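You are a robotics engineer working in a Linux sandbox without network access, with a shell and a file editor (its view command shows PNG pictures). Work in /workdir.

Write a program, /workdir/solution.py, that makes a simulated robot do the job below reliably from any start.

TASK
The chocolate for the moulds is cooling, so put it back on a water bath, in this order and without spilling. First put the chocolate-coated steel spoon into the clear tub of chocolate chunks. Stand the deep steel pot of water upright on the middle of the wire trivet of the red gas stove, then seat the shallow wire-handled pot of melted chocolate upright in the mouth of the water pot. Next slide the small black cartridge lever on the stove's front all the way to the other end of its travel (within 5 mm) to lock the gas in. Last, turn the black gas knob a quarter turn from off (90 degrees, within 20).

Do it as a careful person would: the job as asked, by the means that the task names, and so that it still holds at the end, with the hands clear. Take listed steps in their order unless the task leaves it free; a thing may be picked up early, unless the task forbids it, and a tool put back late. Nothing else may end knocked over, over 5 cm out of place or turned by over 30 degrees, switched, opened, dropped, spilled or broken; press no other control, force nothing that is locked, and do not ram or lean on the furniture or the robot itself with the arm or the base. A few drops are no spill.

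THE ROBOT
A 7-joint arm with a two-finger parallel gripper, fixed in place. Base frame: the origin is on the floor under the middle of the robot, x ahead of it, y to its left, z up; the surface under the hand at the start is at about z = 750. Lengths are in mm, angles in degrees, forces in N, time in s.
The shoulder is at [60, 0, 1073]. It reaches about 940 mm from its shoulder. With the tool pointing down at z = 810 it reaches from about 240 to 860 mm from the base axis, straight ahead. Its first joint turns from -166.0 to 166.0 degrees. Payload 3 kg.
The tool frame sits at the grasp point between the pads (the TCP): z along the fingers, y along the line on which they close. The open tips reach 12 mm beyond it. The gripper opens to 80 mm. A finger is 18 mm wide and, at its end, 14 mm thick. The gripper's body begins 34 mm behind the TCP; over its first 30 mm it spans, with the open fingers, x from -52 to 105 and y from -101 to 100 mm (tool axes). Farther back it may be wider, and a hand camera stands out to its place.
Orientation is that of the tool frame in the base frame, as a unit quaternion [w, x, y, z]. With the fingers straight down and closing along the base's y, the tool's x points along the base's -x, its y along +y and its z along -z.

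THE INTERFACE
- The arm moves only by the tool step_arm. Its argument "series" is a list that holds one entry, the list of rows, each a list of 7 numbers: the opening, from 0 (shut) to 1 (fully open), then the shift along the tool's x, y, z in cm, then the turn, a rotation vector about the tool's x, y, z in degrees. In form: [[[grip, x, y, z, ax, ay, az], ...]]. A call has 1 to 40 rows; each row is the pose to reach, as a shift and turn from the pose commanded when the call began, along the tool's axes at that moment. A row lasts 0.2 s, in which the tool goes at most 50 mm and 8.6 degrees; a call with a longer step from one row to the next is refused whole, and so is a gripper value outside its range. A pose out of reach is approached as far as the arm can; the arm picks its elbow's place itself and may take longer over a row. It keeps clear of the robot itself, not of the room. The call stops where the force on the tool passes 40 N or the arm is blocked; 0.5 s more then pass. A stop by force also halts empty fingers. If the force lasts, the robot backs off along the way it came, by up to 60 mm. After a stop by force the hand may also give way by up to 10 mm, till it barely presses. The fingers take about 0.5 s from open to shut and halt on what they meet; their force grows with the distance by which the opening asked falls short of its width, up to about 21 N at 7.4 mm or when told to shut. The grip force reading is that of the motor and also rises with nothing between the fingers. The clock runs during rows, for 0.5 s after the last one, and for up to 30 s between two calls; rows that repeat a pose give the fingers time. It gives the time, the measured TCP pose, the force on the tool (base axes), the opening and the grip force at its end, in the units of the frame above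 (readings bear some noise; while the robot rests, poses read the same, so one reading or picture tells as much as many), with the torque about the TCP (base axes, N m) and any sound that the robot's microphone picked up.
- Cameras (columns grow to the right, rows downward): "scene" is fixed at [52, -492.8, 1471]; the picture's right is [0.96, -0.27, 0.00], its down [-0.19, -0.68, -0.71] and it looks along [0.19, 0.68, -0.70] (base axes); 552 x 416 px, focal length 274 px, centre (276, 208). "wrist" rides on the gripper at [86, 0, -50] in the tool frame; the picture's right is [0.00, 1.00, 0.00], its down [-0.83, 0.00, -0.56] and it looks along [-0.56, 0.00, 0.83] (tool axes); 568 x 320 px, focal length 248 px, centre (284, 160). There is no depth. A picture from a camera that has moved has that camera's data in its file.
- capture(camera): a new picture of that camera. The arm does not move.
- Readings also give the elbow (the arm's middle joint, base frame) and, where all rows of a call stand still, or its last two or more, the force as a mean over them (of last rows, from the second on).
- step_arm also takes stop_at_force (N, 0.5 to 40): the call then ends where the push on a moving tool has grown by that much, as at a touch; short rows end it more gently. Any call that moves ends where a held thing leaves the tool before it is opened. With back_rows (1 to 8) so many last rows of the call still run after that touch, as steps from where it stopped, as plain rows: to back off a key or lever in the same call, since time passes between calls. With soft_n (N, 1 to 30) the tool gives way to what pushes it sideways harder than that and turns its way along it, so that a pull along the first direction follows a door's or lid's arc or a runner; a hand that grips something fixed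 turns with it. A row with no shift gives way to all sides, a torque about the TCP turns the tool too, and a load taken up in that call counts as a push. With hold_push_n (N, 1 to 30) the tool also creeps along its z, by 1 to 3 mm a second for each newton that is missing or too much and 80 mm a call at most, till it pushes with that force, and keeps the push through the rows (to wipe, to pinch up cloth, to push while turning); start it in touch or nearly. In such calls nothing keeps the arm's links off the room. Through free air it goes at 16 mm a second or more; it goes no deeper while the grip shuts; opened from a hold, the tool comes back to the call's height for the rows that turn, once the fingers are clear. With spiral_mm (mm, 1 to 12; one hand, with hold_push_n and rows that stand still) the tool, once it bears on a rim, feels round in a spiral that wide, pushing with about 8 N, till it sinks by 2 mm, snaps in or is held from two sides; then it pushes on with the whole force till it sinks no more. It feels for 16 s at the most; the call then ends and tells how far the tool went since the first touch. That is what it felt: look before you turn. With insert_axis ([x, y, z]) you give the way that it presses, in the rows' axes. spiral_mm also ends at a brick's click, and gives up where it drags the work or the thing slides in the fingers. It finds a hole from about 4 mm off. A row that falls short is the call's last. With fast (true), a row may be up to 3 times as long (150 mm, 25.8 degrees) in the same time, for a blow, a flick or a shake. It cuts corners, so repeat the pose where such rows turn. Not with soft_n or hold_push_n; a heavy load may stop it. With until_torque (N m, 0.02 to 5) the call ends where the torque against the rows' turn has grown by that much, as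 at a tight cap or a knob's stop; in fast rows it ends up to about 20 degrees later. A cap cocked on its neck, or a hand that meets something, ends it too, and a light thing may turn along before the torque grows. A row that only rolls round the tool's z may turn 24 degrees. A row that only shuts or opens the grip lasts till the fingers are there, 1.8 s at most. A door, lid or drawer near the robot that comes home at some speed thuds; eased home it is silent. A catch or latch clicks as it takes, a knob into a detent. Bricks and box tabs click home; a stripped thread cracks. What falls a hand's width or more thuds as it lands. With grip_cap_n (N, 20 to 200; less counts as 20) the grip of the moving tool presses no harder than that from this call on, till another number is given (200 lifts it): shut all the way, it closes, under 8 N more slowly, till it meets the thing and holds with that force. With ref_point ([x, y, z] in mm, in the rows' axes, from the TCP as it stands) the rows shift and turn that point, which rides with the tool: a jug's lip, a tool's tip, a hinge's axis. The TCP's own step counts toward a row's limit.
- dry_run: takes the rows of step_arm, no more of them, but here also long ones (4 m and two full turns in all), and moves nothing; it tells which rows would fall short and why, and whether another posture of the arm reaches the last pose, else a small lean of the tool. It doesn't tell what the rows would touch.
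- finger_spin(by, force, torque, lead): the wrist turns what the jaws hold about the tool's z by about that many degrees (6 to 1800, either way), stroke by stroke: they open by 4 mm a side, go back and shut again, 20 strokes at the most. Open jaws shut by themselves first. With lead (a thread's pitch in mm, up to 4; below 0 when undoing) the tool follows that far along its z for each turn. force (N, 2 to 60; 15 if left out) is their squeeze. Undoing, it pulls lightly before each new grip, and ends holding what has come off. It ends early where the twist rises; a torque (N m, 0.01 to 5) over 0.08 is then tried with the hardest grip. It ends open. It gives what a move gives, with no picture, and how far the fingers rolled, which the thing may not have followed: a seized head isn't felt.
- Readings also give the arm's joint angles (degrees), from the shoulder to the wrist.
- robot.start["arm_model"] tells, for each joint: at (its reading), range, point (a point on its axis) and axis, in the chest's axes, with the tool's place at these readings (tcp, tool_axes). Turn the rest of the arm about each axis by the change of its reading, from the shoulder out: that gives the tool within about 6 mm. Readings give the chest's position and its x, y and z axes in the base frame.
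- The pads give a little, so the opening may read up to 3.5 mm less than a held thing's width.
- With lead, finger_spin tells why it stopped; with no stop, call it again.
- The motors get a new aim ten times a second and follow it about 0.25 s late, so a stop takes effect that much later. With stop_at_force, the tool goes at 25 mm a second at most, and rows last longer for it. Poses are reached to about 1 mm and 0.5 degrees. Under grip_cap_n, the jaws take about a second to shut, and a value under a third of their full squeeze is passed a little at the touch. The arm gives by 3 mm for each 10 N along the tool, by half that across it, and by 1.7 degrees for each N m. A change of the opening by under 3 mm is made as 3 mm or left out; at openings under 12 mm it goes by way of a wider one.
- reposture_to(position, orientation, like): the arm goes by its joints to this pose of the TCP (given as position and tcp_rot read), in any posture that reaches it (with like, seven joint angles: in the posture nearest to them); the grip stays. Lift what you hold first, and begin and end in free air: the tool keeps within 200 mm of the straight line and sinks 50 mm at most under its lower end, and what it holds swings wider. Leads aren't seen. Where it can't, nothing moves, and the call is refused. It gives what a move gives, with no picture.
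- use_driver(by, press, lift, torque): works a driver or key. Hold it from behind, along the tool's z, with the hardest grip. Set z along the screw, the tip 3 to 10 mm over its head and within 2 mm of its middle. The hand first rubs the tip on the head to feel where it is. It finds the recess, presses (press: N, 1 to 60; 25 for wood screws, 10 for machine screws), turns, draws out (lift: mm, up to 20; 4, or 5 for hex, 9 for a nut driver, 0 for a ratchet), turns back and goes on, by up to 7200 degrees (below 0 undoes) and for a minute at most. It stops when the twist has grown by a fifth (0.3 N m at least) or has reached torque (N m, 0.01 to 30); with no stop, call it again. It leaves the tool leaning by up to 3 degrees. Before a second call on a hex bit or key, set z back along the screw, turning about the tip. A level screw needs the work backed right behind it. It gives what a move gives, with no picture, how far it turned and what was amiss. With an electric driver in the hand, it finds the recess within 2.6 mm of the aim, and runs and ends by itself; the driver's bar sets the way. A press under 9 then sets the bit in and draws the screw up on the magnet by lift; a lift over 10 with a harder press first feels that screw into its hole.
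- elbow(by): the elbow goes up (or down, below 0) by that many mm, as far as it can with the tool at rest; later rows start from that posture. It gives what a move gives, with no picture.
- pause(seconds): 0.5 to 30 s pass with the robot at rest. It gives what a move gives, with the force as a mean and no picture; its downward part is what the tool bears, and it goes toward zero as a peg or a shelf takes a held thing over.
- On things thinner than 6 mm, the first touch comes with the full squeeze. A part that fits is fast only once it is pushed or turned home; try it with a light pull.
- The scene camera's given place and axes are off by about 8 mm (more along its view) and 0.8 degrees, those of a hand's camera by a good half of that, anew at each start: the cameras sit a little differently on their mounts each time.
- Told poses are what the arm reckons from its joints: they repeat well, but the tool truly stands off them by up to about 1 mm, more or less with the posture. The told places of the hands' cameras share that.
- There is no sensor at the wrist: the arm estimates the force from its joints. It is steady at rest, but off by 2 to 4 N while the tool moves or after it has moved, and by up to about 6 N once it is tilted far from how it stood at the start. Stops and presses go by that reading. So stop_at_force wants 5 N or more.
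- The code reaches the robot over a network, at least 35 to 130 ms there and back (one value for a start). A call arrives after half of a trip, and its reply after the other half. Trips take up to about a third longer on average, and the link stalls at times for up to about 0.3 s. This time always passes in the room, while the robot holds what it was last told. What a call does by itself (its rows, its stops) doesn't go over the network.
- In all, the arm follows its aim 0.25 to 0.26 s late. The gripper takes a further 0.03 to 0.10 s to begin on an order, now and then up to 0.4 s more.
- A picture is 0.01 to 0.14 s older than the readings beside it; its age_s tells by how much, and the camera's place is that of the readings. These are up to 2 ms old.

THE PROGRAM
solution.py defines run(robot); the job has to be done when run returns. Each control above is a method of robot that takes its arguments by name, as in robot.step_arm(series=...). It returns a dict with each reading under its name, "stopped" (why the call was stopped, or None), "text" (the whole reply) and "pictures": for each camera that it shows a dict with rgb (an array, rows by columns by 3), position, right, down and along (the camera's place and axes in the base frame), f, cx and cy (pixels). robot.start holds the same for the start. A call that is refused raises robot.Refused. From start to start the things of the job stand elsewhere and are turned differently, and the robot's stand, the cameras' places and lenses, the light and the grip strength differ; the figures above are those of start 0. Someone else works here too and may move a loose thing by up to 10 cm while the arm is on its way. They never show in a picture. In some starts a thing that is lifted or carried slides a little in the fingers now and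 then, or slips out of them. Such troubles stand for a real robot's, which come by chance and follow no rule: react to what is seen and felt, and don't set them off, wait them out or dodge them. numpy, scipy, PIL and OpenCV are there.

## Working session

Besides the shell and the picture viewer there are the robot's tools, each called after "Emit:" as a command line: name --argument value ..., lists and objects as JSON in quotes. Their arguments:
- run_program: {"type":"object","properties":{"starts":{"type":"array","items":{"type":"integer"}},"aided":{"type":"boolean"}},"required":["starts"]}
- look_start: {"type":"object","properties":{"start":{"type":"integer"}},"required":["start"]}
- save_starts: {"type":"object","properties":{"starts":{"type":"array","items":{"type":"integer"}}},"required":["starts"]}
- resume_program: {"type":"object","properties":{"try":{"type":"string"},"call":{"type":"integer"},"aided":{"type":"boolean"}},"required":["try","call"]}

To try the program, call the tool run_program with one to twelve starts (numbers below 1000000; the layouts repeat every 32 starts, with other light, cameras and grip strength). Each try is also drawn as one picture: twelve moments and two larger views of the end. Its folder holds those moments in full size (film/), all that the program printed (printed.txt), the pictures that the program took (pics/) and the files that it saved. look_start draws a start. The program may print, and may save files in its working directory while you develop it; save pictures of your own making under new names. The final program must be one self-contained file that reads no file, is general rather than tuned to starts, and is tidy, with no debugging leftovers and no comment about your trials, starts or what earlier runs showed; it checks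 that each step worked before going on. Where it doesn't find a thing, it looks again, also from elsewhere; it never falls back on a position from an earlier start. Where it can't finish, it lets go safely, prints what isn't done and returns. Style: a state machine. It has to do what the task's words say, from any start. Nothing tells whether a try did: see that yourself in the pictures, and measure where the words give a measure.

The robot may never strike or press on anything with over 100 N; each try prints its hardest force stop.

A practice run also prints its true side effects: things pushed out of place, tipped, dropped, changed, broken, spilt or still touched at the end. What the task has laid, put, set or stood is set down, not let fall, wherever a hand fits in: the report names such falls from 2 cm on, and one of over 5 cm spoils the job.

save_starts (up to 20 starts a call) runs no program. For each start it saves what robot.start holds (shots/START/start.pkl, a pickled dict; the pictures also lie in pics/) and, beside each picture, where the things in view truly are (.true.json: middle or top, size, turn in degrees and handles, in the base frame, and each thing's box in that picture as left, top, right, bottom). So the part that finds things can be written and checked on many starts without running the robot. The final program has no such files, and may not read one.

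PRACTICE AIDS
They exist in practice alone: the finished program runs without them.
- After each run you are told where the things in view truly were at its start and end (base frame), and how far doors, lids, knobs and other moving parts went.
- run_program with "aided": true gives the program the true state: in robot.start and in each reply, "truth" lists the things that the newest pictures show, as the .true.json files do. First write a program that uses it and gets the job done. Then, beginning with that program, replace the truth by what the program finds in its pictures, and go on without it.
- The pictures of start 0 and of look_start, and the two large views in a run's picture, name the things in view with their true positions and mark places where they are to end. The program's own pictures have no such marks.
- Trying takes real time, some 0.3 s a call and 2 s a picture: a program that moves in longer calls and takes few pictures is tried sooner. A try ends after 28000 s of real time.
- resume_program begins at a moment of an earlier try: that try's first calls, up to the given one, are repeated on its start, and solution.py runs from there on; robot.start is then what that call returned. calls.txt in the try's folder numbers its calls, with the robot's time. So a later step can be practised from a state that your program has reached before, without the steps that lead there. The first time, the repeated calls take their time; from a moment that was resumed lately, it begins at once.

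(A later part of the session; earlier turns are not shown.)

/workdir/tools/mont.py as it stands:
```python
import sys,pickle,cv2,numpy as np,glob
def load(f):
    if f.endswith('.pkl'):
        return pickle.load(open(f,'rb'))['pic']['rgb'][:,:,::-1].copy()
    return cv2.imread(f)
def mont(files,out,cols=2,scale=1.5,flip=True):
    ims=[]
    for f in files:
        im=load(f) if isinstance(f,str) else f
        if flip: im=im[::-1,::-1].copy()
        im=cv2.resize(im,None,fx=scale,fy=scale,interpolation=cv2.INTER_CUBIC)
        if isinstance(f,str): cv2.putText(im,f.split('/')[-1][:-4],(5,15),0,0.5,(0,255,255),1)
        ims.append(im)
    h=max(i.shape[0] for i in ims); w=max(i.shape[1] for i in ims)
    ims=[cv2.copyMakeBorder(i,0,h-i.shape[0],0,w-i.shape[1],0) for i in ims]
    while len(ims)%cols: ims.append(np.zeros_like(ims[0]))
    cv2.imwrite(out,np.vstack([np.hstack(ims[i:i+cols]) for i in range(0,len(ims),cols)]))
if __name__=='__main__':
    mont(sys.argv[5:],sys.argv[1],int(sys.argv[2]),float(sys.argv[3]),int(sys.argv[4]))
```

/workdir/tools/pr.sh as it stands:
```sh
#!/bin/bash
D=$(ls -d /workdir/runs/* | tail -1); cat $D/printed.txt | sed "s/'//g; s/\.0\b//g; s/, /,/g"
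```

View /workdir/tmp/a.png

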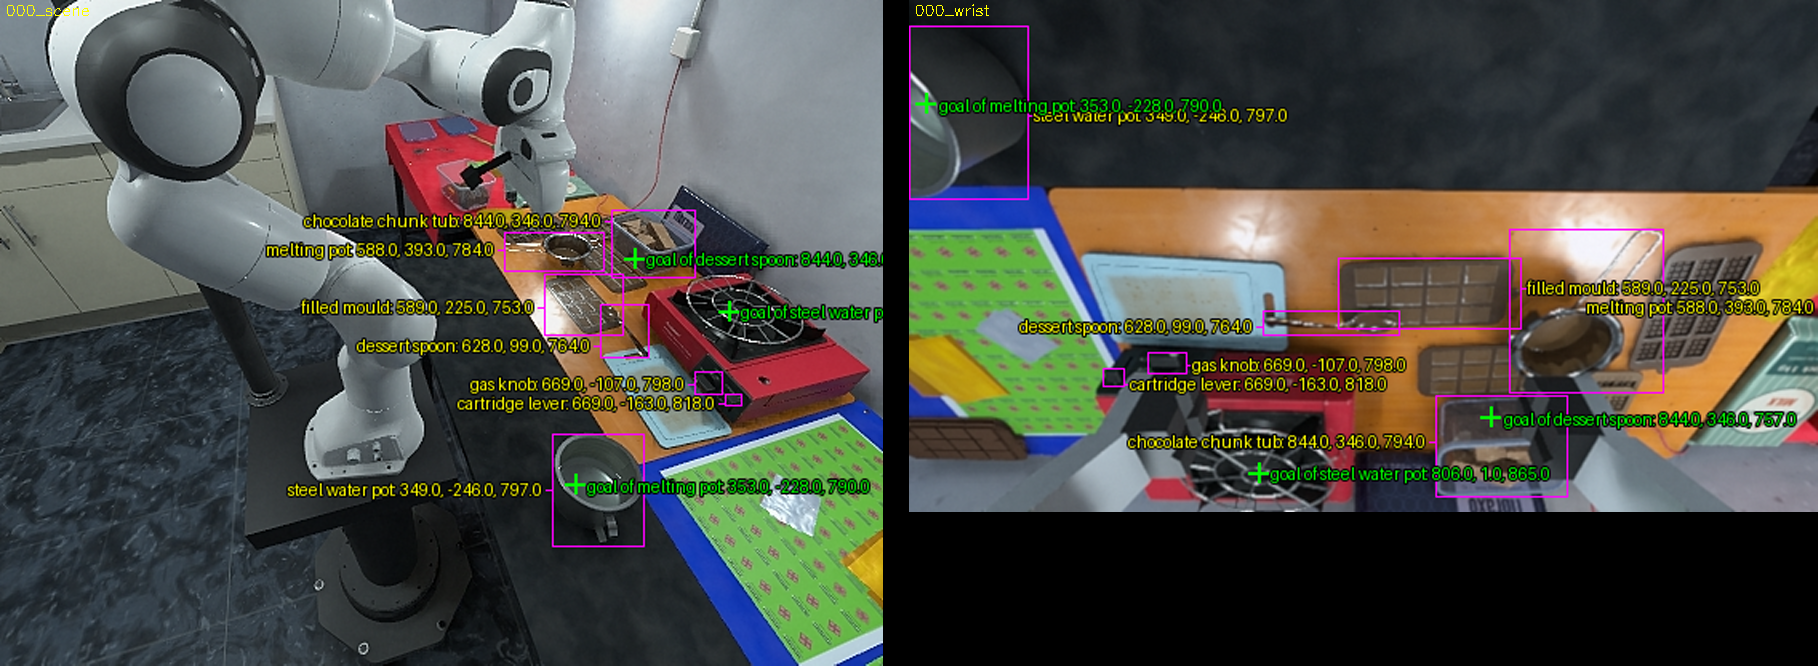

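Emit:
run_program --starts '[0]' --aided true

```text
start 0: the program ran to its end; ended at 176 s after 94 calls; force stops 0; side effects: none; picture: runs/011_start0/film.png
truly, at the start (base frame, mm): dessert spoon middle [628.0, 99.0, 764.0], turned -89.0 degrees; chocolate chunk tub middle [844.0, 346.0, 794.0], turned -84.0 degrees; steel water pot middle [349.0, -246.0, 797.0], turned 167.0 degrees; stove trivet top [806.0, 1.0, 865.0], turned -90.0 degrees; melting pot middle [588.0, 393.0, 784.0], turned -100.0 degrees; water bath top [353.0, -228.0, 790.0], turned -171.0 degrees; cartridge lever middle [669.0, -163.0, 818.0], slid to 0.0 (shut 0.0, open 34.0); gas knob middle [669.0, -107.0, 798.0], turned to 0.0 degrees (shut 0.0, open 170.0); filled mould middle [589.0, 225.0, 753.0], turned 2.0 degrees
truly, at the end (base frame, mm): dessert spoon middle [836.0, 349.0, 825.0], turned -92.0 degrees; chocolate chunk tub middle [844.0, 345.0, 794.0], turned -84.0 degrees; steel water pot middle [806.0, 20.0, 912.0], turned -1.0 degrees; stove trivet top [806.0, 1.0, 865.0], turned -90.0 degrees; melting pot middle [771.0, 21.0, 947.0], turned -120.0 degrees; cartridge lever middle [669.0, -163.0, 784.0], slid to 34.0 (shut 0.0, open 34.0); gas knob middle [669.0, -107.0, 798.0], turned to 90.2 degrees (shut 0.0, open 170.0); chopping board middle [608.0, -75.0, 754.0], turned -93.0 degrees; wire trivet middle [812.0, 10.0, 853.0], turned -90.0 degrees; cartridge cover middle [816.0, -160.0, 832.0], turned to -0.0 degrees (shut 0.0, open 100.0); foil wrapper middle [668.0, -327.0, 751.0], its own corners [[619.0, -319.0, 751.0], [647.0, -372.0, 751.0], [717.0, -335.0, 750.0], [689.0, -282.0, 751.0]], 100% lying open; portable gas stove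 middle [810.0, -27.0, 806.0], turned -91.0 degrees; foil wrapper middle [671.0, -333.0, 751.0], its own corners [[621.0, -337.0, 751.0], [661.0, -382.0, 751.0], [721.0, -329.0, 751.0], [681.0, -284.0, 751.0]], 100% lying open; foil wrapper middle [674.0, -335.0, 751.0], its own corners [[624.0, -333.0, 751.0], [658.0, -382.0, 751.0], [724.0, -337.0, 751.0], [690.0, -288.0, 751.0]], 100% lying open; gas cartridge middle [824.0, -150.0, 803.0], turned 89.0 degrees; label sheet middle [703.0, -366.0, 750.0], its own corners [[501.0, -222.0, 750.0], [507.0, -519.0, 751.0], [905.0, -510.0, 750.0], [899.0, -213.0, 750.0]], 100% lying open
truly, parts that move: cartridge lever slides from 0 (shut) to 34 (open) mm: 0 at the start, 0 to 34 on the way, 34 at the end; gas knob turns from 0 (shut) to 170 (open) degrees: 0 at the start, 0 to 90.2 on the way, 90.2 at the end; cartridge cover turns from 0 (shut) to 100 (open) degrees: -0 at the start, -0 to -0 on the way, -0 at the end
97],167,0]
wp lift   t 66.5 p [409.1,-240.9,854.4] f [-0.2,0.8,-6.1] gap 4.4 gf 20.3 q [2,6,-35,152,9,23,62] | [[354,-247,823],167,5]
wp up     t 69.3 p [408.5,-241.3,974.1] f [0,-0.7,-6.9] gap 4.4 gf 21.0 q [-2,-16,-34,149,-13,45,78] | [[353,-248,943],167,5]
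wp over   t 84.1 p [752.2,1.4,975] f [-1,-0.6,-5.1] gap 4.4 gf 21.1 q [11,29,-13,94,8,54,-95] | [[807,20,942],-1,1]
wp set    t 87.4 p [751.5,0.2,944.6] f [0.2,-0.5,-1.4] gap 4.4 gf 20.8 q [11,31,-12,96,9,50,-95] TOUCH | [[807,19,912],-1,0]
wp end    t 91.2 p [752,0.9,1014.5] f [-0.2,-0.2,-1.1] gap 44.5 gf 0.1 q [11,26,-13,92,7,58,-94] | [[807,19,912],-1,0] | [[806,1,865],-90]
mp down   t 113.5 p [547,400.3,804.3] f [1.3,0.3,2.1] gap 61.9 gf 0.0 q [54,36,-14,115,-70,22,-62] | [[587,393,784],-100,2]
mp shut   t 115.3 p [547.1,400.2,804.4] f [1.6,0.3,2] gap 35.7 gf 21.4 q [53,36,-14,115,-69,22,-62] | [[587,393,784],-100,3]
mp lift   t 117.5 p [546.8,400.6,833.6] f [1.4,0.3,-3.8] gap 35.7 gf 21.3 q [55,32,-15,116,-72,24,-60] | [[588,393,815],-100,5]
mp mid    t 124.8 p [604.3,131.8,1035] f [0.9,1.2,-2.8] gap 35.3 gf 20.1 q [39,-3,-22,135,-59,34,-87] | [[642,111,1012],-120,4]
mp over   t 127.8 p [735,42.1,1036] f [0.4,0.1,-1.7] gap 35.3 gf 19.9 q [32,15,-29,116,-41,22,-110] | [[773,21,1013],-120,4] | [[807,19,912],-1,0]
mp set    t 133.4 p [734.7,42,971.2] f [0,-0.1,-1.8] gap 35.3 gf 20.6 q [32,22,-30,117,-46,16,-102] TOUCH | [[772,21,948],-120,4] | [[806,20,912],-1,0]
mp open   t 135.0 p [734.7,41.9,971.4] f [0.5,-0.5,0.4] gap 62.2 gf 0.0 q [32,22,-30,117,-46,16,-102] | [[772,21,947],-120,2]
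mp end    t 137.6 p [734.8,41.7,1061.2] f [0.8,0.1,-0.3] gap 62.2 gf 0.0 q [30,13,-26,115,-40,26,-112] | [[771,21,947],-120,1] | [[806,20,912],-1,0]
panel     t 153.9 p [608,-135.8,855.5] f [0.7,-0.4,-0.2] gap 80.0 gf 0.2 q [-11,23,4,124,118,3,-124]
lever     t 158.9 p [657.7,-162.9,802.9] f [-1.3,0.5,12.3] gap 0.0 gf 16.1 q [-10,36,1,112,117,6,-125] | [[669,-163,784],34] | [[669,-107,798],0]
SHORT [ 654. -163.  848.] [ 654.4 -162.7  842.3] [-16.0, 30.5, 7.8, 115.5, 106.1, 1.2, -115.0]
knob      t 165.5 p [650,-86.4,801.4] f [0.6,-2.7,2.3] gap 56.7 gf 1.2 q [2,35,-5,113,134,3,-133] | [[669,-163,784],34] | [[669,-107,798],71.2]
pinch     t 169.3 p [651.7,-106.6,800.2] f [0.6,0.4,0.1] gap 8.8 gf 21.4 q [-1,35,-4,113,131,5,-132] | [[669,-163,784],34] | [[669,-107,798],90.2]
end       t 176.1 p [500.7,-106.8,998.2] f [0.2,-0.1,0.2] gap 79.8 gf 0.1 q [4,-11,-18,142,-5,48,-10] | [[669,-163,784],34] | [[669,-107,798],90.2]
```

View /workdir/runs/011_start0/film.png

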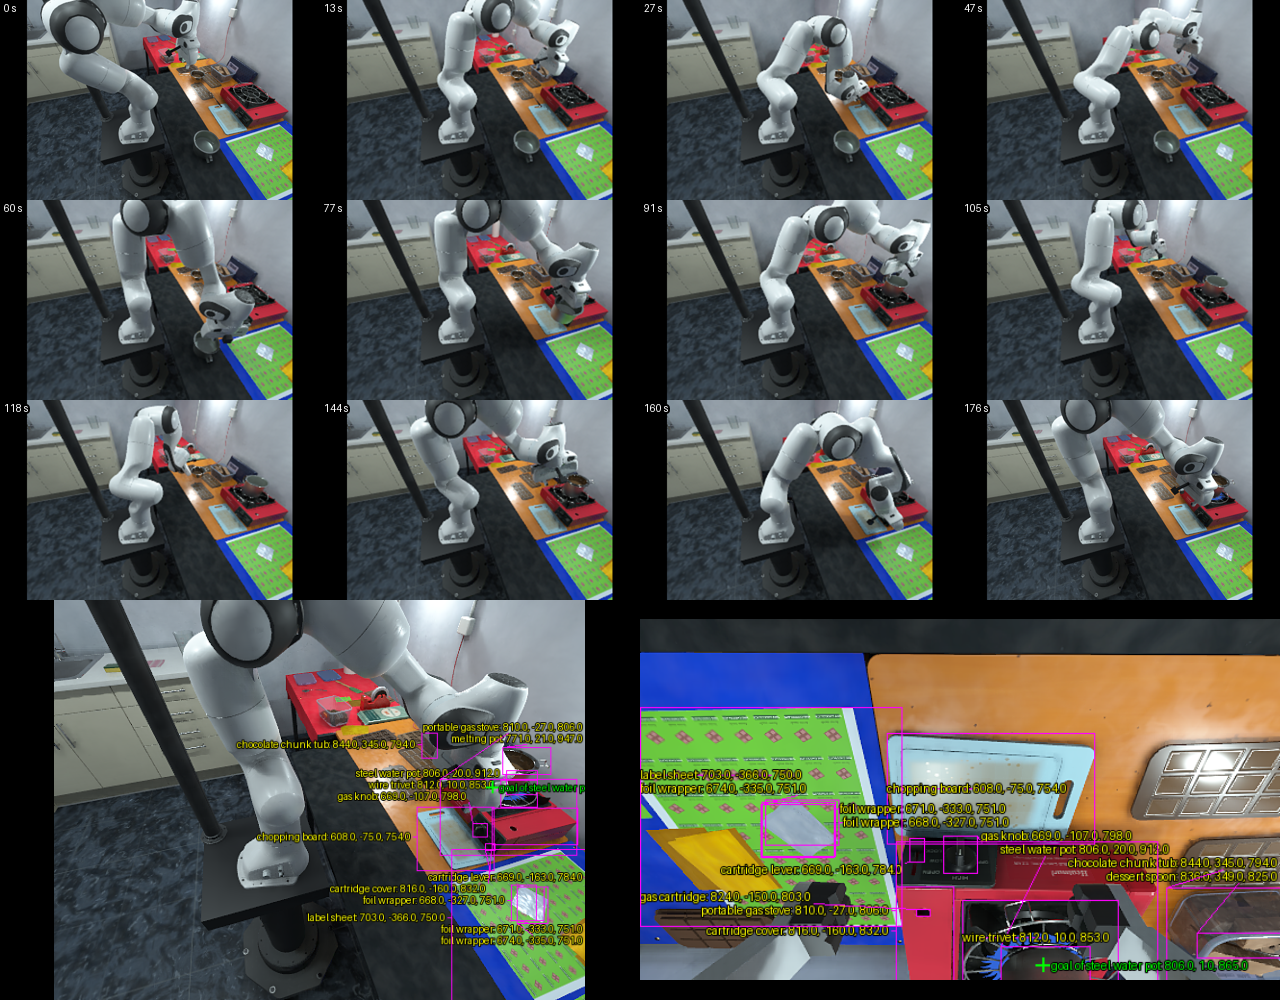

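```bash
cd /workdir && tools/pr.sh | head -14; ls runs/011_start0
```

```text
scene cam [  52.  -492.8 1471. ]
sp down   t 25.2 p [627.2,79,774.7] f [0.4,-0.7,0.8] gap 26 gf 0.1 q [21,37,-14,134,-11,-18,-68] | [[628,99,764],-89,1]
sp shut   t 26.8 p [627.2,79,775] f [0.5,-0.4,1.6] gap 1.9 gf 21.6 q [21,36,-14,134,-11,-18,-68] | [[623,98,769],-80,62]
sp up     t 31.1 p [626,78.1,929.5] f [0.1,0.2,-2.2] gap 1.9 gf 20.5 q [22,11,-15,140,-11,2,-73] | [[622,98,923],-81,62]
extra 0 686.9653216998531
extra 0 686.9653216998531
tub over  t 36.6 p [833.2,328.9,872.8] f [1.6,0.1,0.9] gap 1.9 gf 20.1 q [37,61,-19,63,-5,37,-41] | [[835,352,866],-97,62]
tub down  t 40.3 p [833.9,327.8,846.6] f [0.4,-0.1,1.8] gap 1.9 gf 21 q [36,64,-18,61,-5,36,-40] TOUCH | [[835,351,841],-96,63]
tub open  t 41.9 p [834.1,328.5,850.6] f [1.1,0.2,5.9] gap 21 gf 0 q [36,64,-18,61,-5,36,-41] | [[836,349,825],-92,17] | [[864,327,822],-81,8]
tub up    t 44.1 p [833.4,327.7,907.2] f [0.9,0.2,-1.4] gap 21.8 gf 0.1 q [37,58,-18,63,-6,40,-42] | [[836,349,825],-92,16]
spoon end t 47.5 p [776,315.6,996.6] f [0.4,0.2,-1.3] gap 80 gf 0.1 q [34,47,-16,61,12,68,-5] | [[836,349,825],-92,16] | [[844,345,794],-84,0]
wp down   t 62.2 p [408.9,-241,823.7] f [-0.4,0.4,0.9] gap 44.1 gf 0 q [-2,12,-30,151,19,19,54] | [[349,-246,797],167,0]
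wp shut   t 64.2 p [408.9,-241.2,823.6] f [0.6,0.9,2.1] gap 5.5 gf 20.8 q [-1,12,-30,151,18,20,55] | [[351,-247,797],167,0]
wp lift   t 66.5 p [409.1,-240.9,854.4] f [-0.2,0.8,-6.1] gap 4.4 gf 20.3 q [2,6,-35,152,9,23,62] | [[354,-247,823],167,5]
calls.txt
film
film.png
pics
printed.txt
solution.py
v_01_survey.pkl
v_02_survey.pkl
v_03_tub.pkl
v_04_spoon.pkl
v_05_spoon_hover.pkl
v_06_spoon_grip.pkl
v_07_spoon_held.pkl
v_08_tub_hover.pkl
v_09_tub_after.pkl
v_10_trivet.pkl
v_11_water.pkl
v_12_water_hover.pkl
v_13_water_grip.pkl
v_14_water_held.pkl
v_15_trivet_hover.pkl
v_16_water_after.pkl
v_17_melt.pkl
v_18_melt_hover.pkl
v_19_melt_grip.pkl
v_20_melt_held.pkl
v_21_melt_mid.pkl
v_22_melt_over.pkl
v_23_melt_after.pkl
v_24_panel_top.pkl
v_25_panel.pkl
v_26_lever_over.pkl
v_27_panel_locked.pkl
v_28_panel_done.pkl
```

```bash
cd /workdir && R=runs/011_start0; python3 tools/mont.py tmp/a.png 3 1.1 1 $R/v_0*.pkl $R/v_1[0-2]*.pkl;  python3 tools/mont.py tmp/b.png 3 1.1 1 $R/v_1[3-9]*.pkl $R/v_2*.pkl
```

```text
(no output)
```

View /workdir/tmp/a.png

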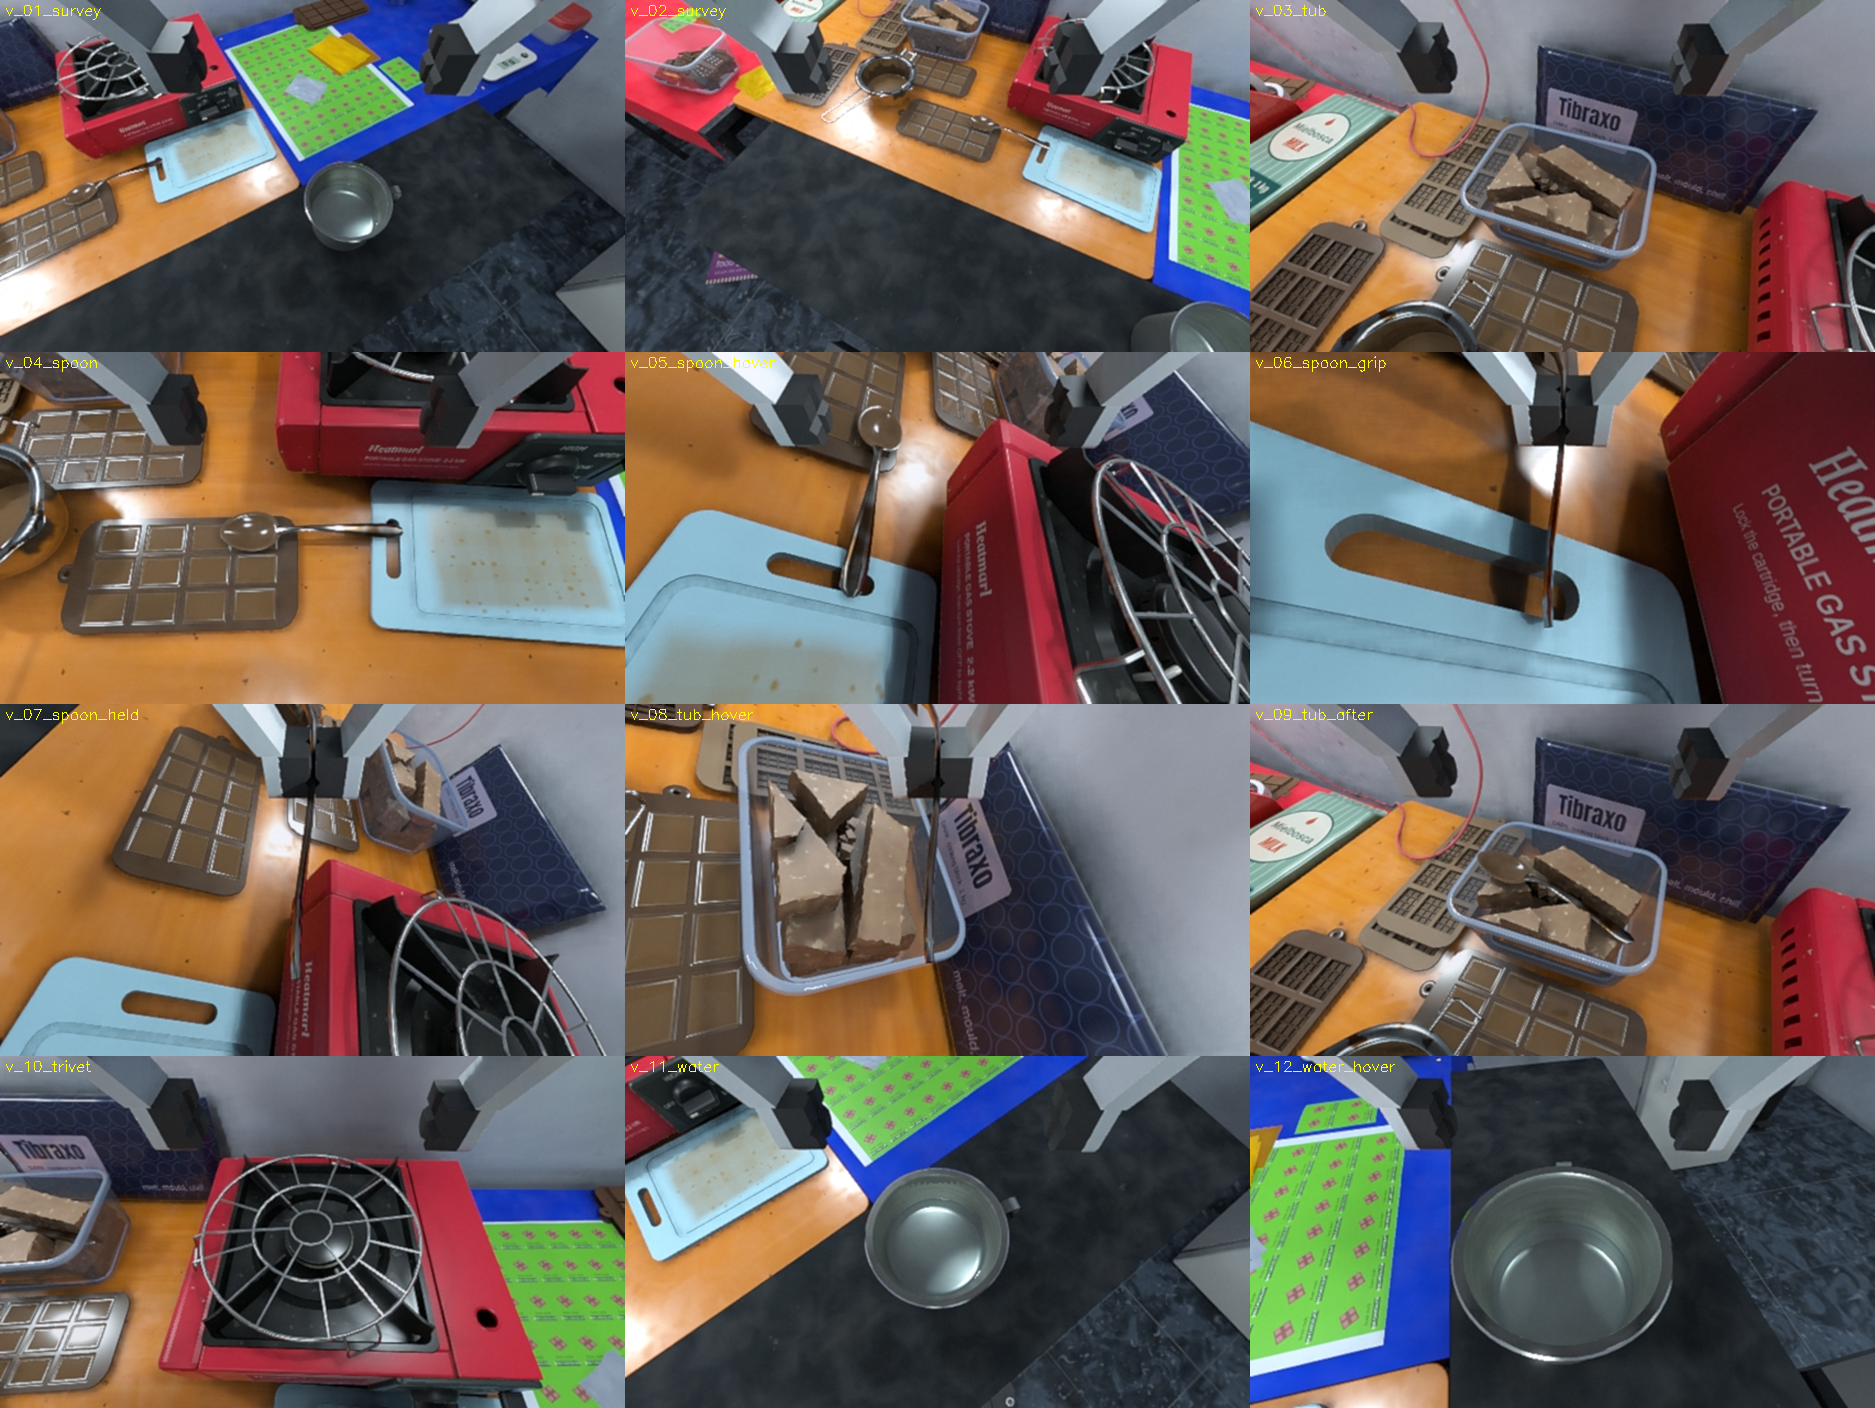

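View /workdir/tmp/b.png

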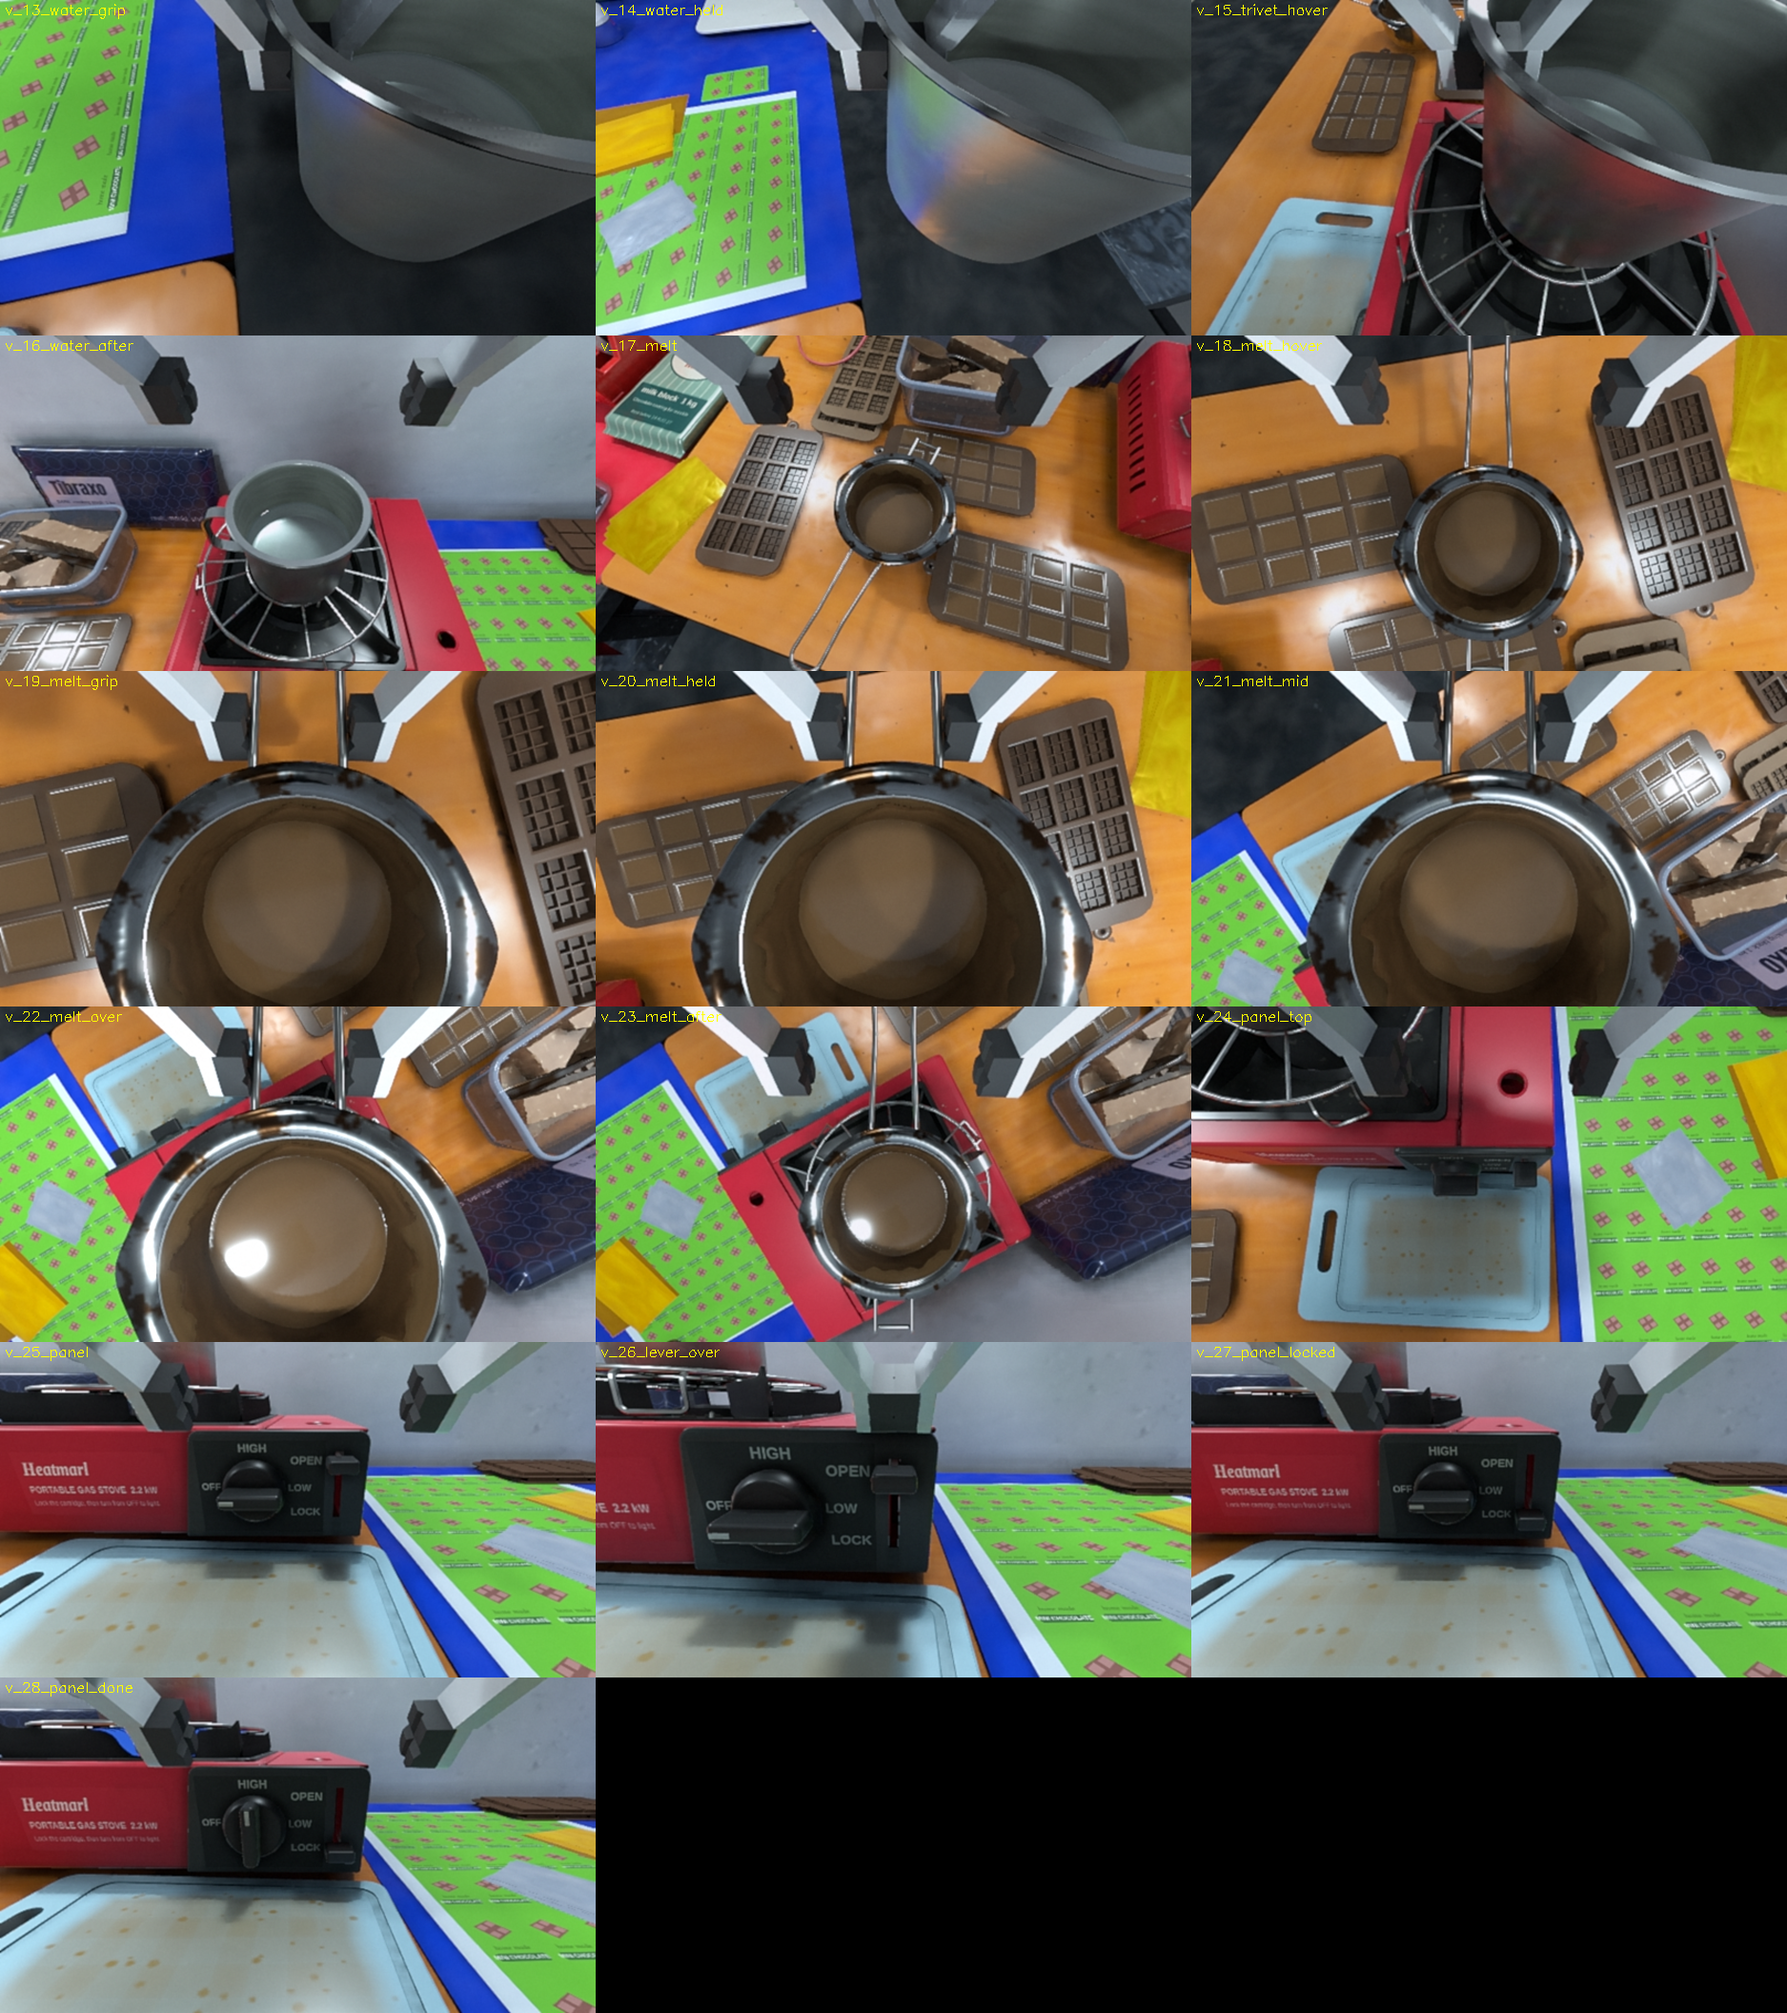

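Emit:
run_program --starts '[1,2,3,4,5,6,7,8]' --aided true

```text
start 1: the program ran to its end; ended at 178 s after 94 calls; force stops 0; side effects: none; picture: runs/012_start1/film.png
truly, at the start (base frame, mm): dessert spoon middle [628.0, -1.0, 764.0], turned -89.0 degrees; chocolate chunk tub middle [844.0, 245.0, 794.0], turned -85.0 degrees; steel water pot middle [345.0, -133.0, 797.0], turned -52.0 degrees; stove trivet top [806.0, -99.0, 865.0], turned -90.0 degrees; melting pot middle [589.0, 292.0, 784.0], turned -100.0 degrees; water bath top [330.0, -145.0, 790.0], turned -30.0 degrees; cartridge lever middle [669.0, -263.0, 818.0], slid to 0.0 (shut 0.0, open 34.0); gas knob middle [669.0, -207.0, 798.0], turned to 0.0 degrees (shut 0.0, open 170.0); chopping board middle [608.0, -175.0, 754.0], turned -93.0 degrees
truly, at the end (base frame, mm): dessert spoon middle [835.0, 246.0, 825.0], turned -92.0 degrees; chocolate chunk tub middle [844.0, 245.0, 794.0], turned -85.0 degrees; steel water pot middle [802.0, -116.0, 912.0], turned 170.0 degrees; melting pot middle [769.0, -77.0, 946.0], turned -120.0 degrees; cartridge lever middle [669.0, -263.0, 784.0], slid to 34.0 (shut 0.0, open 34.0); gas knob middle [669.0, -207.0, 798.0], turned to 90.4 degrees (shut 0.0, open 170.0); chopping board middle [608.0, -175.0, 754.0], turned -93.0 degrees; wire trivet middle [812.0, -91.0, 853.0], turned -90.0 degrees; cartridge cover middle [816.0, -260.0, 832.0], turned to -0.0 degrees (shut 0.0, open 100.0); foil wrapper middle [668.0, -427.0, 751.0], its own corners [[619.0, -419.0, 751.0], [647.0, -472.0, 751.0], [717.0, -435.0, 750.0], [689.0, -382.0, 751.0]], 100% lying open; portable gas stove middle [810.0, -128.0, 806.0],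 turned -91.0 degrees; foil wrapper middle [671.0, -433.0, 751.0], its own corners [[621.0, -437.0, 751.0], [660.0, -482.0, 751.0], [721.0, -430.0, 751.0], [681.0, -384.0, 751.0]], 100% lying open; foil wrapper middle [674.0, -435.0, 751.0], its own corners [[624.0, -433.0, 751.0], [658.0, -482.0, 751.0], [724.0, -438.0, 751.0], [690.0, -388.0, 751.0]], 100% lying open; gas cartridge middle [824.0, -250.0, 803.0], turned 89.0 degrees; label sheet middle [703.0, -466.0, 750.0], its own corners [[501.0, -322.0, 750.0], [507.0, -619.0, 751.0], [905.0, -610.0, 750.0], [899.0, -314.0, 750.0]], 100% lying open; filled mould middle [589.0, 125.0, 753.0], turned 2.0 degrees
truly, parts that move: cartridge lever slides from 0 (shut) to 34 (open) mm: 0 at the start, 0 to 34 on the way, 34 at the end; gas knob turns from 0 (shut) to 170 (open) degrees: 0 at the start, 0 to 90.5 on the way, 90.4 at the end; cartridge cover turns from 0 (shut) to 100 (open) degrees: -0 at the start, -0 to -0 on the way, -0 at the end
 [366.3,-189.8,853.9] f [0.1,-0.5,-4.5] gap 4.4 gf 24.3 q [-18,-4,-15,163,-2,20,-68] | [[349,-137,823],-54,4]
wp up     t 71.4 p [366.1,-188.7,973.8] f [-0.6,-0.1,-4.4] gap 4.4 gf 24.3 q [-20,-25,-12,160,-8,45,-64] | [[349,-136,943],-54,5]
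wp over   t 82.4 p [751.9,-93,975] f [-0.3,0.3,-4.3] gap 4.4 gf 23.8 q [-7,29,-1,93,1,54,90] | [[803,-118,948],170,1]
wp set    t 86.2 p [752.9,-92.3,938.9] f [-1,-0.7,-0.8] gap 4.4 gf 24.0 q [-6,32,-2,94,1,50,90] TOUCH | [[804,-117,912],171,0]
wp end    t 90.1 p [752.9,-92,1008.6] f [0.5,-0.1,-0.1] gap 44.4 gf 0.1 q [-6,27,-2,91,1,58,90] | [[804,-117,912],171,0] | [[806,-99,865],-90]
mp down   t 112.9 p [548.5,299.6,803.5] f [1,-2.5,2.1] gap 62.2 gf 0.1 q [10,31,23,125,-99,32,-52] | [[587,293,784],-100,3]
mp shut   t 114.8 p [548.1,299.4,803.4] f [1,-2.9,1.2] gap 35.9 gf 24.4 q [10,31,23,125,-99,32,-52] | [[587,293,784],-100,3]
mp lift   t 117.1 p [547.6,299.2,833.9] f [0.8,0.5,-2.5] gap 35.9 gf 24.4 q [10,26,23,127,-99,33,-51] | [[587,293,817],-99,6]
mp mid    t 124.5 p [605.4,32.9,1035.8] f [0,-0.1,-1.5] gap 35.9 gf 24.0 q [-7,-6,10,140,-58,23,-97] | [[640,13,1018],-120,6]
mp over   t 127.7 p [734.8,-58.3,1035.7] f [1.3,-0.4,-2.3] gap 35.9 gf 24.7 q [-12,14,7,116,-53,21,-110] | [[769,-78,1019],-120,6] | [[804,-117,912],171,0]
mp set    t 134.1 p [735.7,-58.2,965.1] f [1.5,-1.9,1.5] gap 35.9 gf 24.2 q [-9,21,2,115,-66,16,-98] TOUCH | [[771,-78,948],-120,6] | [[802,-116,912],170,0]
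mp open   t 135.7 p [735.7,-58.1,965.3] f [2,-0.8,1.6] gap 61.8 gf 0.1 q [-9,21,2,115,-65,16,-98] | [[771,-78,948],-120,6]
mp end    t 138.4 p [735.2,-58.3,1055.5] f [0.5,-1.4,-0.6] gap 61.8 gf 0.1 q [-13,12,8,116,-49,22,-115] | [[769,-77,946],-120,1] | [[802,-116,912],170,0]
panel     t 155.2 p [607.7,-235,856.2] f [-1.3,-1.9,1.4] gap 79.9 gf 0.0 q [-65,34,46,133,37,-12,-68]
lever     t 160.1 p [658.1,-263.7,802.5] f [-0.6,-1,11.5] gap 0.0 gf 19.0 q [-55,45,36,119,32,-10,-68] | [[669,-263,784],34] | [[669,-207,798],0]
SHORT [ 654. -263.  848.] [ 653.2 -262.6  842.4] [-54.6, 37.8, 35.0, 121.8, 34.0, -6.5, -65.0]
knob      t 167.0 p [651.1,-185.6,800.7] f [0.1,-3,1.2] gap 56.2 gf 1.9 q [-52,45,41,125,38,-20,-68] | [[669,-263,784],34] | [[669,-207,798],78.4]
pinch     t 171.0 p [651.3,-206.9,800.1] f [4.8,-1,1] gap 8.9 gf 24.2 q [-54,45,40,124,36,-17,-68] | [[669,-263,784],34] | [[669,-207,798],90.5]
end       t 177.8 p [501.3,-207.5,998.5] f [-1.7,0.3,1.5] gap 79.9 gf 0.0 q [-34,-5,9,136,1,49,-26] | [[669,-263,784],34] | [[669,-207,798],90.4]

start 2: the program ran to its end; ended at 183 s after 94 calls; force stops 0; side effects: none; picture: runs/012_start2/film.png
truly, at the start (base frame, mm): dessert spoon middle [628.0, 99.0, 764.0], turned -89.0 degrees; chocolate chunk tub middle [844.0, 345.0, 794.0], turned -85.0 degrees; steel water pot middle [327.0, 138.0, 797.0], turned 12.0 degrees; stove trivet top [806.0, 1.0, 865.0], turned -90.0 degrees; melting pot middle [589.0, 392.0, 784.0], turned -100.0 degrees; water bath top [331.0, 120.0, 790.0], turned 34.0 degrees; cartridge lever middle [669.0, -163.0, 818.0], slid to 0.0 (shut 0.0, open 34.0); gas knob middle [669.0, -107.0, 798.0], turned to 0.0 degrees (shut 0.0, open 170.0); foil wrapper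 middle [668.0, -327.0, 751.0], its own corners [[619.0, -319.0, 751.0], [647.0, -372.0, 751.0], [717.0, -335.0, 750.0], [689.0, -282.0, 751.0]], 100% lying open; foil wrapper middle [671.0, -333.0, 751.0], its own corners [[621.0, -337.0, 751.0], [660.0, -382.0, 751.0], [721.0, -330.0, 751.0], [681.0, -284.0, 751.0]], 100% lying open; chopping board middle [608.0, -75.0, 754.0], turned -93.0 degrees; foil wrapper middle [674.0, -335.0, 751.0], its own corners [[624.0, -333.0, 751.0], [658.0, -382.0, 751.0], [724.0, -338.0, 751.0], [690.0, -288.0, 751.0]], 100% lying open
truly, at the end (base frame, mm): dessert spoon middle [835.0, 347.0, 825.0], turned -92.0 degrees; chocolate chunk tub middle [844.0, 345.0, 794.0], turned -85.0 degrees; steel water pot middle [805.0, -17.0, 912.0], turned 179.0 degrees; stove trivet top [806.0, 1.0, 865.0], turned -90.0 degrees; melting pot middle [770.0, 21.0, 947.0], turned -119.0 degrees; cartridge lever middle [669.0, -163.0, 784.0], slid to 34.0 (shut 0.0, open 34.0); gas knob middle [669.0, -107.0, 798.0], turned to 90.2 degrees (shut 0.0, open 170.0); chopping board middle [608.0, -75.0, 754.0], turned -93.0 degrees; wire trivet middle [812.0, 9.0, 853.0], turned -90.0 degrees; cartridge cover middle [816.0, -160.0, 832.0], turned to -0.0 degrees (shut 0.0, open 100.0); foil wrapper middle [668.0, -327.0, 751.0], its own corners [[619.0, -319.0, 751.0], [647.0, -372.0, 751.0], [717.0, -335.0, 750.0], [689.0, -282.0, 751.0]], 100% lying open; portable gas stove middle [810.0, -27.0, 806.0], turned -91.0 degrees; foil wrapper middle [671.0, -333.0, 751.0], its own corners [[621.0, -337.0, 751.0], [660.0, -382.0, 751.0], [721.0, -330.0, 751.0], [681.0, -284.0, 751.0]], 100% lying open; foil wrapper middle [674.0, -335.0, 751.0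], its own corners [[624.0, -333.0, 751.0], [658.0, -382.0, 751.0], [724.0, -338.0, 751.0], [690.0, -288.0, 751.0]], 100% lying open; gas cartridge middle [824.0, -150.0, 803.0], turned -91.0 degrees; label sheet middle [703.0, -366.0, 750.0], its own corners [[501.0, -222.0, 750.0], [507.0, -519.0, 751.0], [905.0, -510.0, 750.0], [899.0, -214.0, 750.0]], 100% lying open
truly, parts that move: cartridge lever slides from 0 (shut) to 34 (open) mm: 0 at the start, 0 to 34 on the way, 34 at the end; gas knob turns from 0 (shut) to 170 (open) degrees: 0 at the start, 0 to 90.2 on the way, 90.2 at the end; cartridge cover turns from 0 (shut) to 100 (open) degrees: -0 at the start, -0 to -0 on the way, -0 at the end
.9 p [386.9,133,853.8] f [0.6,-1.5,-6.1] gap 4.3 gf 44.1 q [61,-6,-42,165,-11,20,-72] | [[332,140,823],11,5]
wp up     t 71.7 p [388.1,132.4,973.3] f [3.1,-1,-4.1] gap 4.3 gf 44.6 q [55,-31,-36,160,-23,49,-62] | [[333,140,942],11,4]
wp over   t 86.8 p [751.4,-0.3,974.7] f [2,-1.1,-4] gap 4.3 gf 44.0 q [36,36,-44,94,30,58,73] | [[806,-19,948],179,1]
wp set    t 90.5 p [752.2,1.1,939] f [0.9,-2.3,-1.8] gap 4.3 gf 43.9 q [35,39,-42,95,31,54,72] TOUCH | [[807,-18,912],179,0]
wp end    t 94.4 p [752.3,1.3,1009.2] f [1.6,-2.4,-0.1] gap 44.3 gf 0.0 q [36,34,-45,92,27,61,75] | [[807,-18,912],179,0] | [[806,1,865],-90]
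mp down   t 117.4 p [547.5,399,804.6] f [1.5,-1.4,-0.2] gap 62.0 gf 0.1 q [62,37,-23,116,-63,18,-65] | [[587,393,784],-100,3]
mp shut   t 119.2 p [548,399.4,804.5] f [1.6,-1.3,1.3] gap 35.6 gf 43.8 q [62,37,-22,115,-63,18,-65] | [[588,392,784],-100,3]
mp lift   t 121.6 p [547.8,398.3,833.5] f [3.2,-2.4,-2.4] gap 35.6 gf 43.9 q [64,34,-24,117,-66,20,-63] | [[588,392,815],-99,5]
mp mid    t 129.2 p [605.9,131.2,1035.2] f [2.5,-1.9,-2.1] gap 35.6 gf 43.4 q [48,-3,-31,134,-60,34,-86] | [[642,111,1017],-119,6]
mp over   t 132.4 p [735.6,42.1,1034.3] f [2.1,-1.8,-1.7] gap 35.6 gf 43.6 q [38,17,-36,116,-36,21,-113] | [[771,22,1016],-119,5] | [[807,-18,912],179,0]
mp set    t 138.8 p [735.8,41.1,966.3] f [4.2,-3.3,-0.2] gap 35.6 gf 44.2 q [38,25,-37,118,-40,13,-106] TOUCH | [[772,20,948],-119,5] | [[805,-18,912],179,0]
mp open   t 140.4 p [735.7,41.1,966.6] f [3,-3.3,-0.1] gap 61.4 gf 0.0 q [38,24,-36,118,-39,13,-106] | [[772,20,948],-119,5]
mp end    t 143.1 p [735.5,40.5,1056.6] f [3.1,-1.7,-2.1] gap 61.4 gf 0.1 q [36,14,-34,116,-37,24,-114] | [[771,21,947],-119,1] | [[805,-18,912],179,0]
panel     t 159.8 p [607.4,-135.2,856.1] f [1.5,0.1,-0.6] gap 79.4 gf 0.0 q [0,23,-7,125,118,6,-121]
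lever     t 164.6 p [658.3,-163.5,802.7] f [-0.1,-2.2,10.3] gap 0.0 gf 34.0 q [-2,36,-8,113,115,9,-119] | [[669,-163,784],34] | [[669,-107,798],0]
SHORT [ 654. -163.  848.] [ 653.8 -162.3  843.2] [-3.2, 29.8, -6.1, 117.3, 104.2, 7.1, -108.8]
knob      t 171.5 p [650.8,-85.6,801] f [1.8,-4.6,0.4] gap 56.4 gf 1.6 q [9,35,-11,114,130,6,-126] | [[669,-163,784],34] | [[669,-107,798],72.6]
pinch     t 175.7 p [651.3,-105.9,800] f [0.2,1.9,0.6] gap 9.0 gf 43.8 q [6,35,-11,114,126,8,-124] | [[669,-163,784],34] | [[669,-107,798],90.1]
end       t 183.0 p [501.1,-106.7,997.9] f [1.2,-1.1,-0.8] gap 80.0 gf 0.2 q [14,-12,-27,142,-8,48,-7] | [[669,-163,784],34] | [[669,-107,798],90.2]

start 3: the program ran to its end; ended at 172 s after 94 calls; force stops 0; side effects: none; picture: runs/012_start3/film.png
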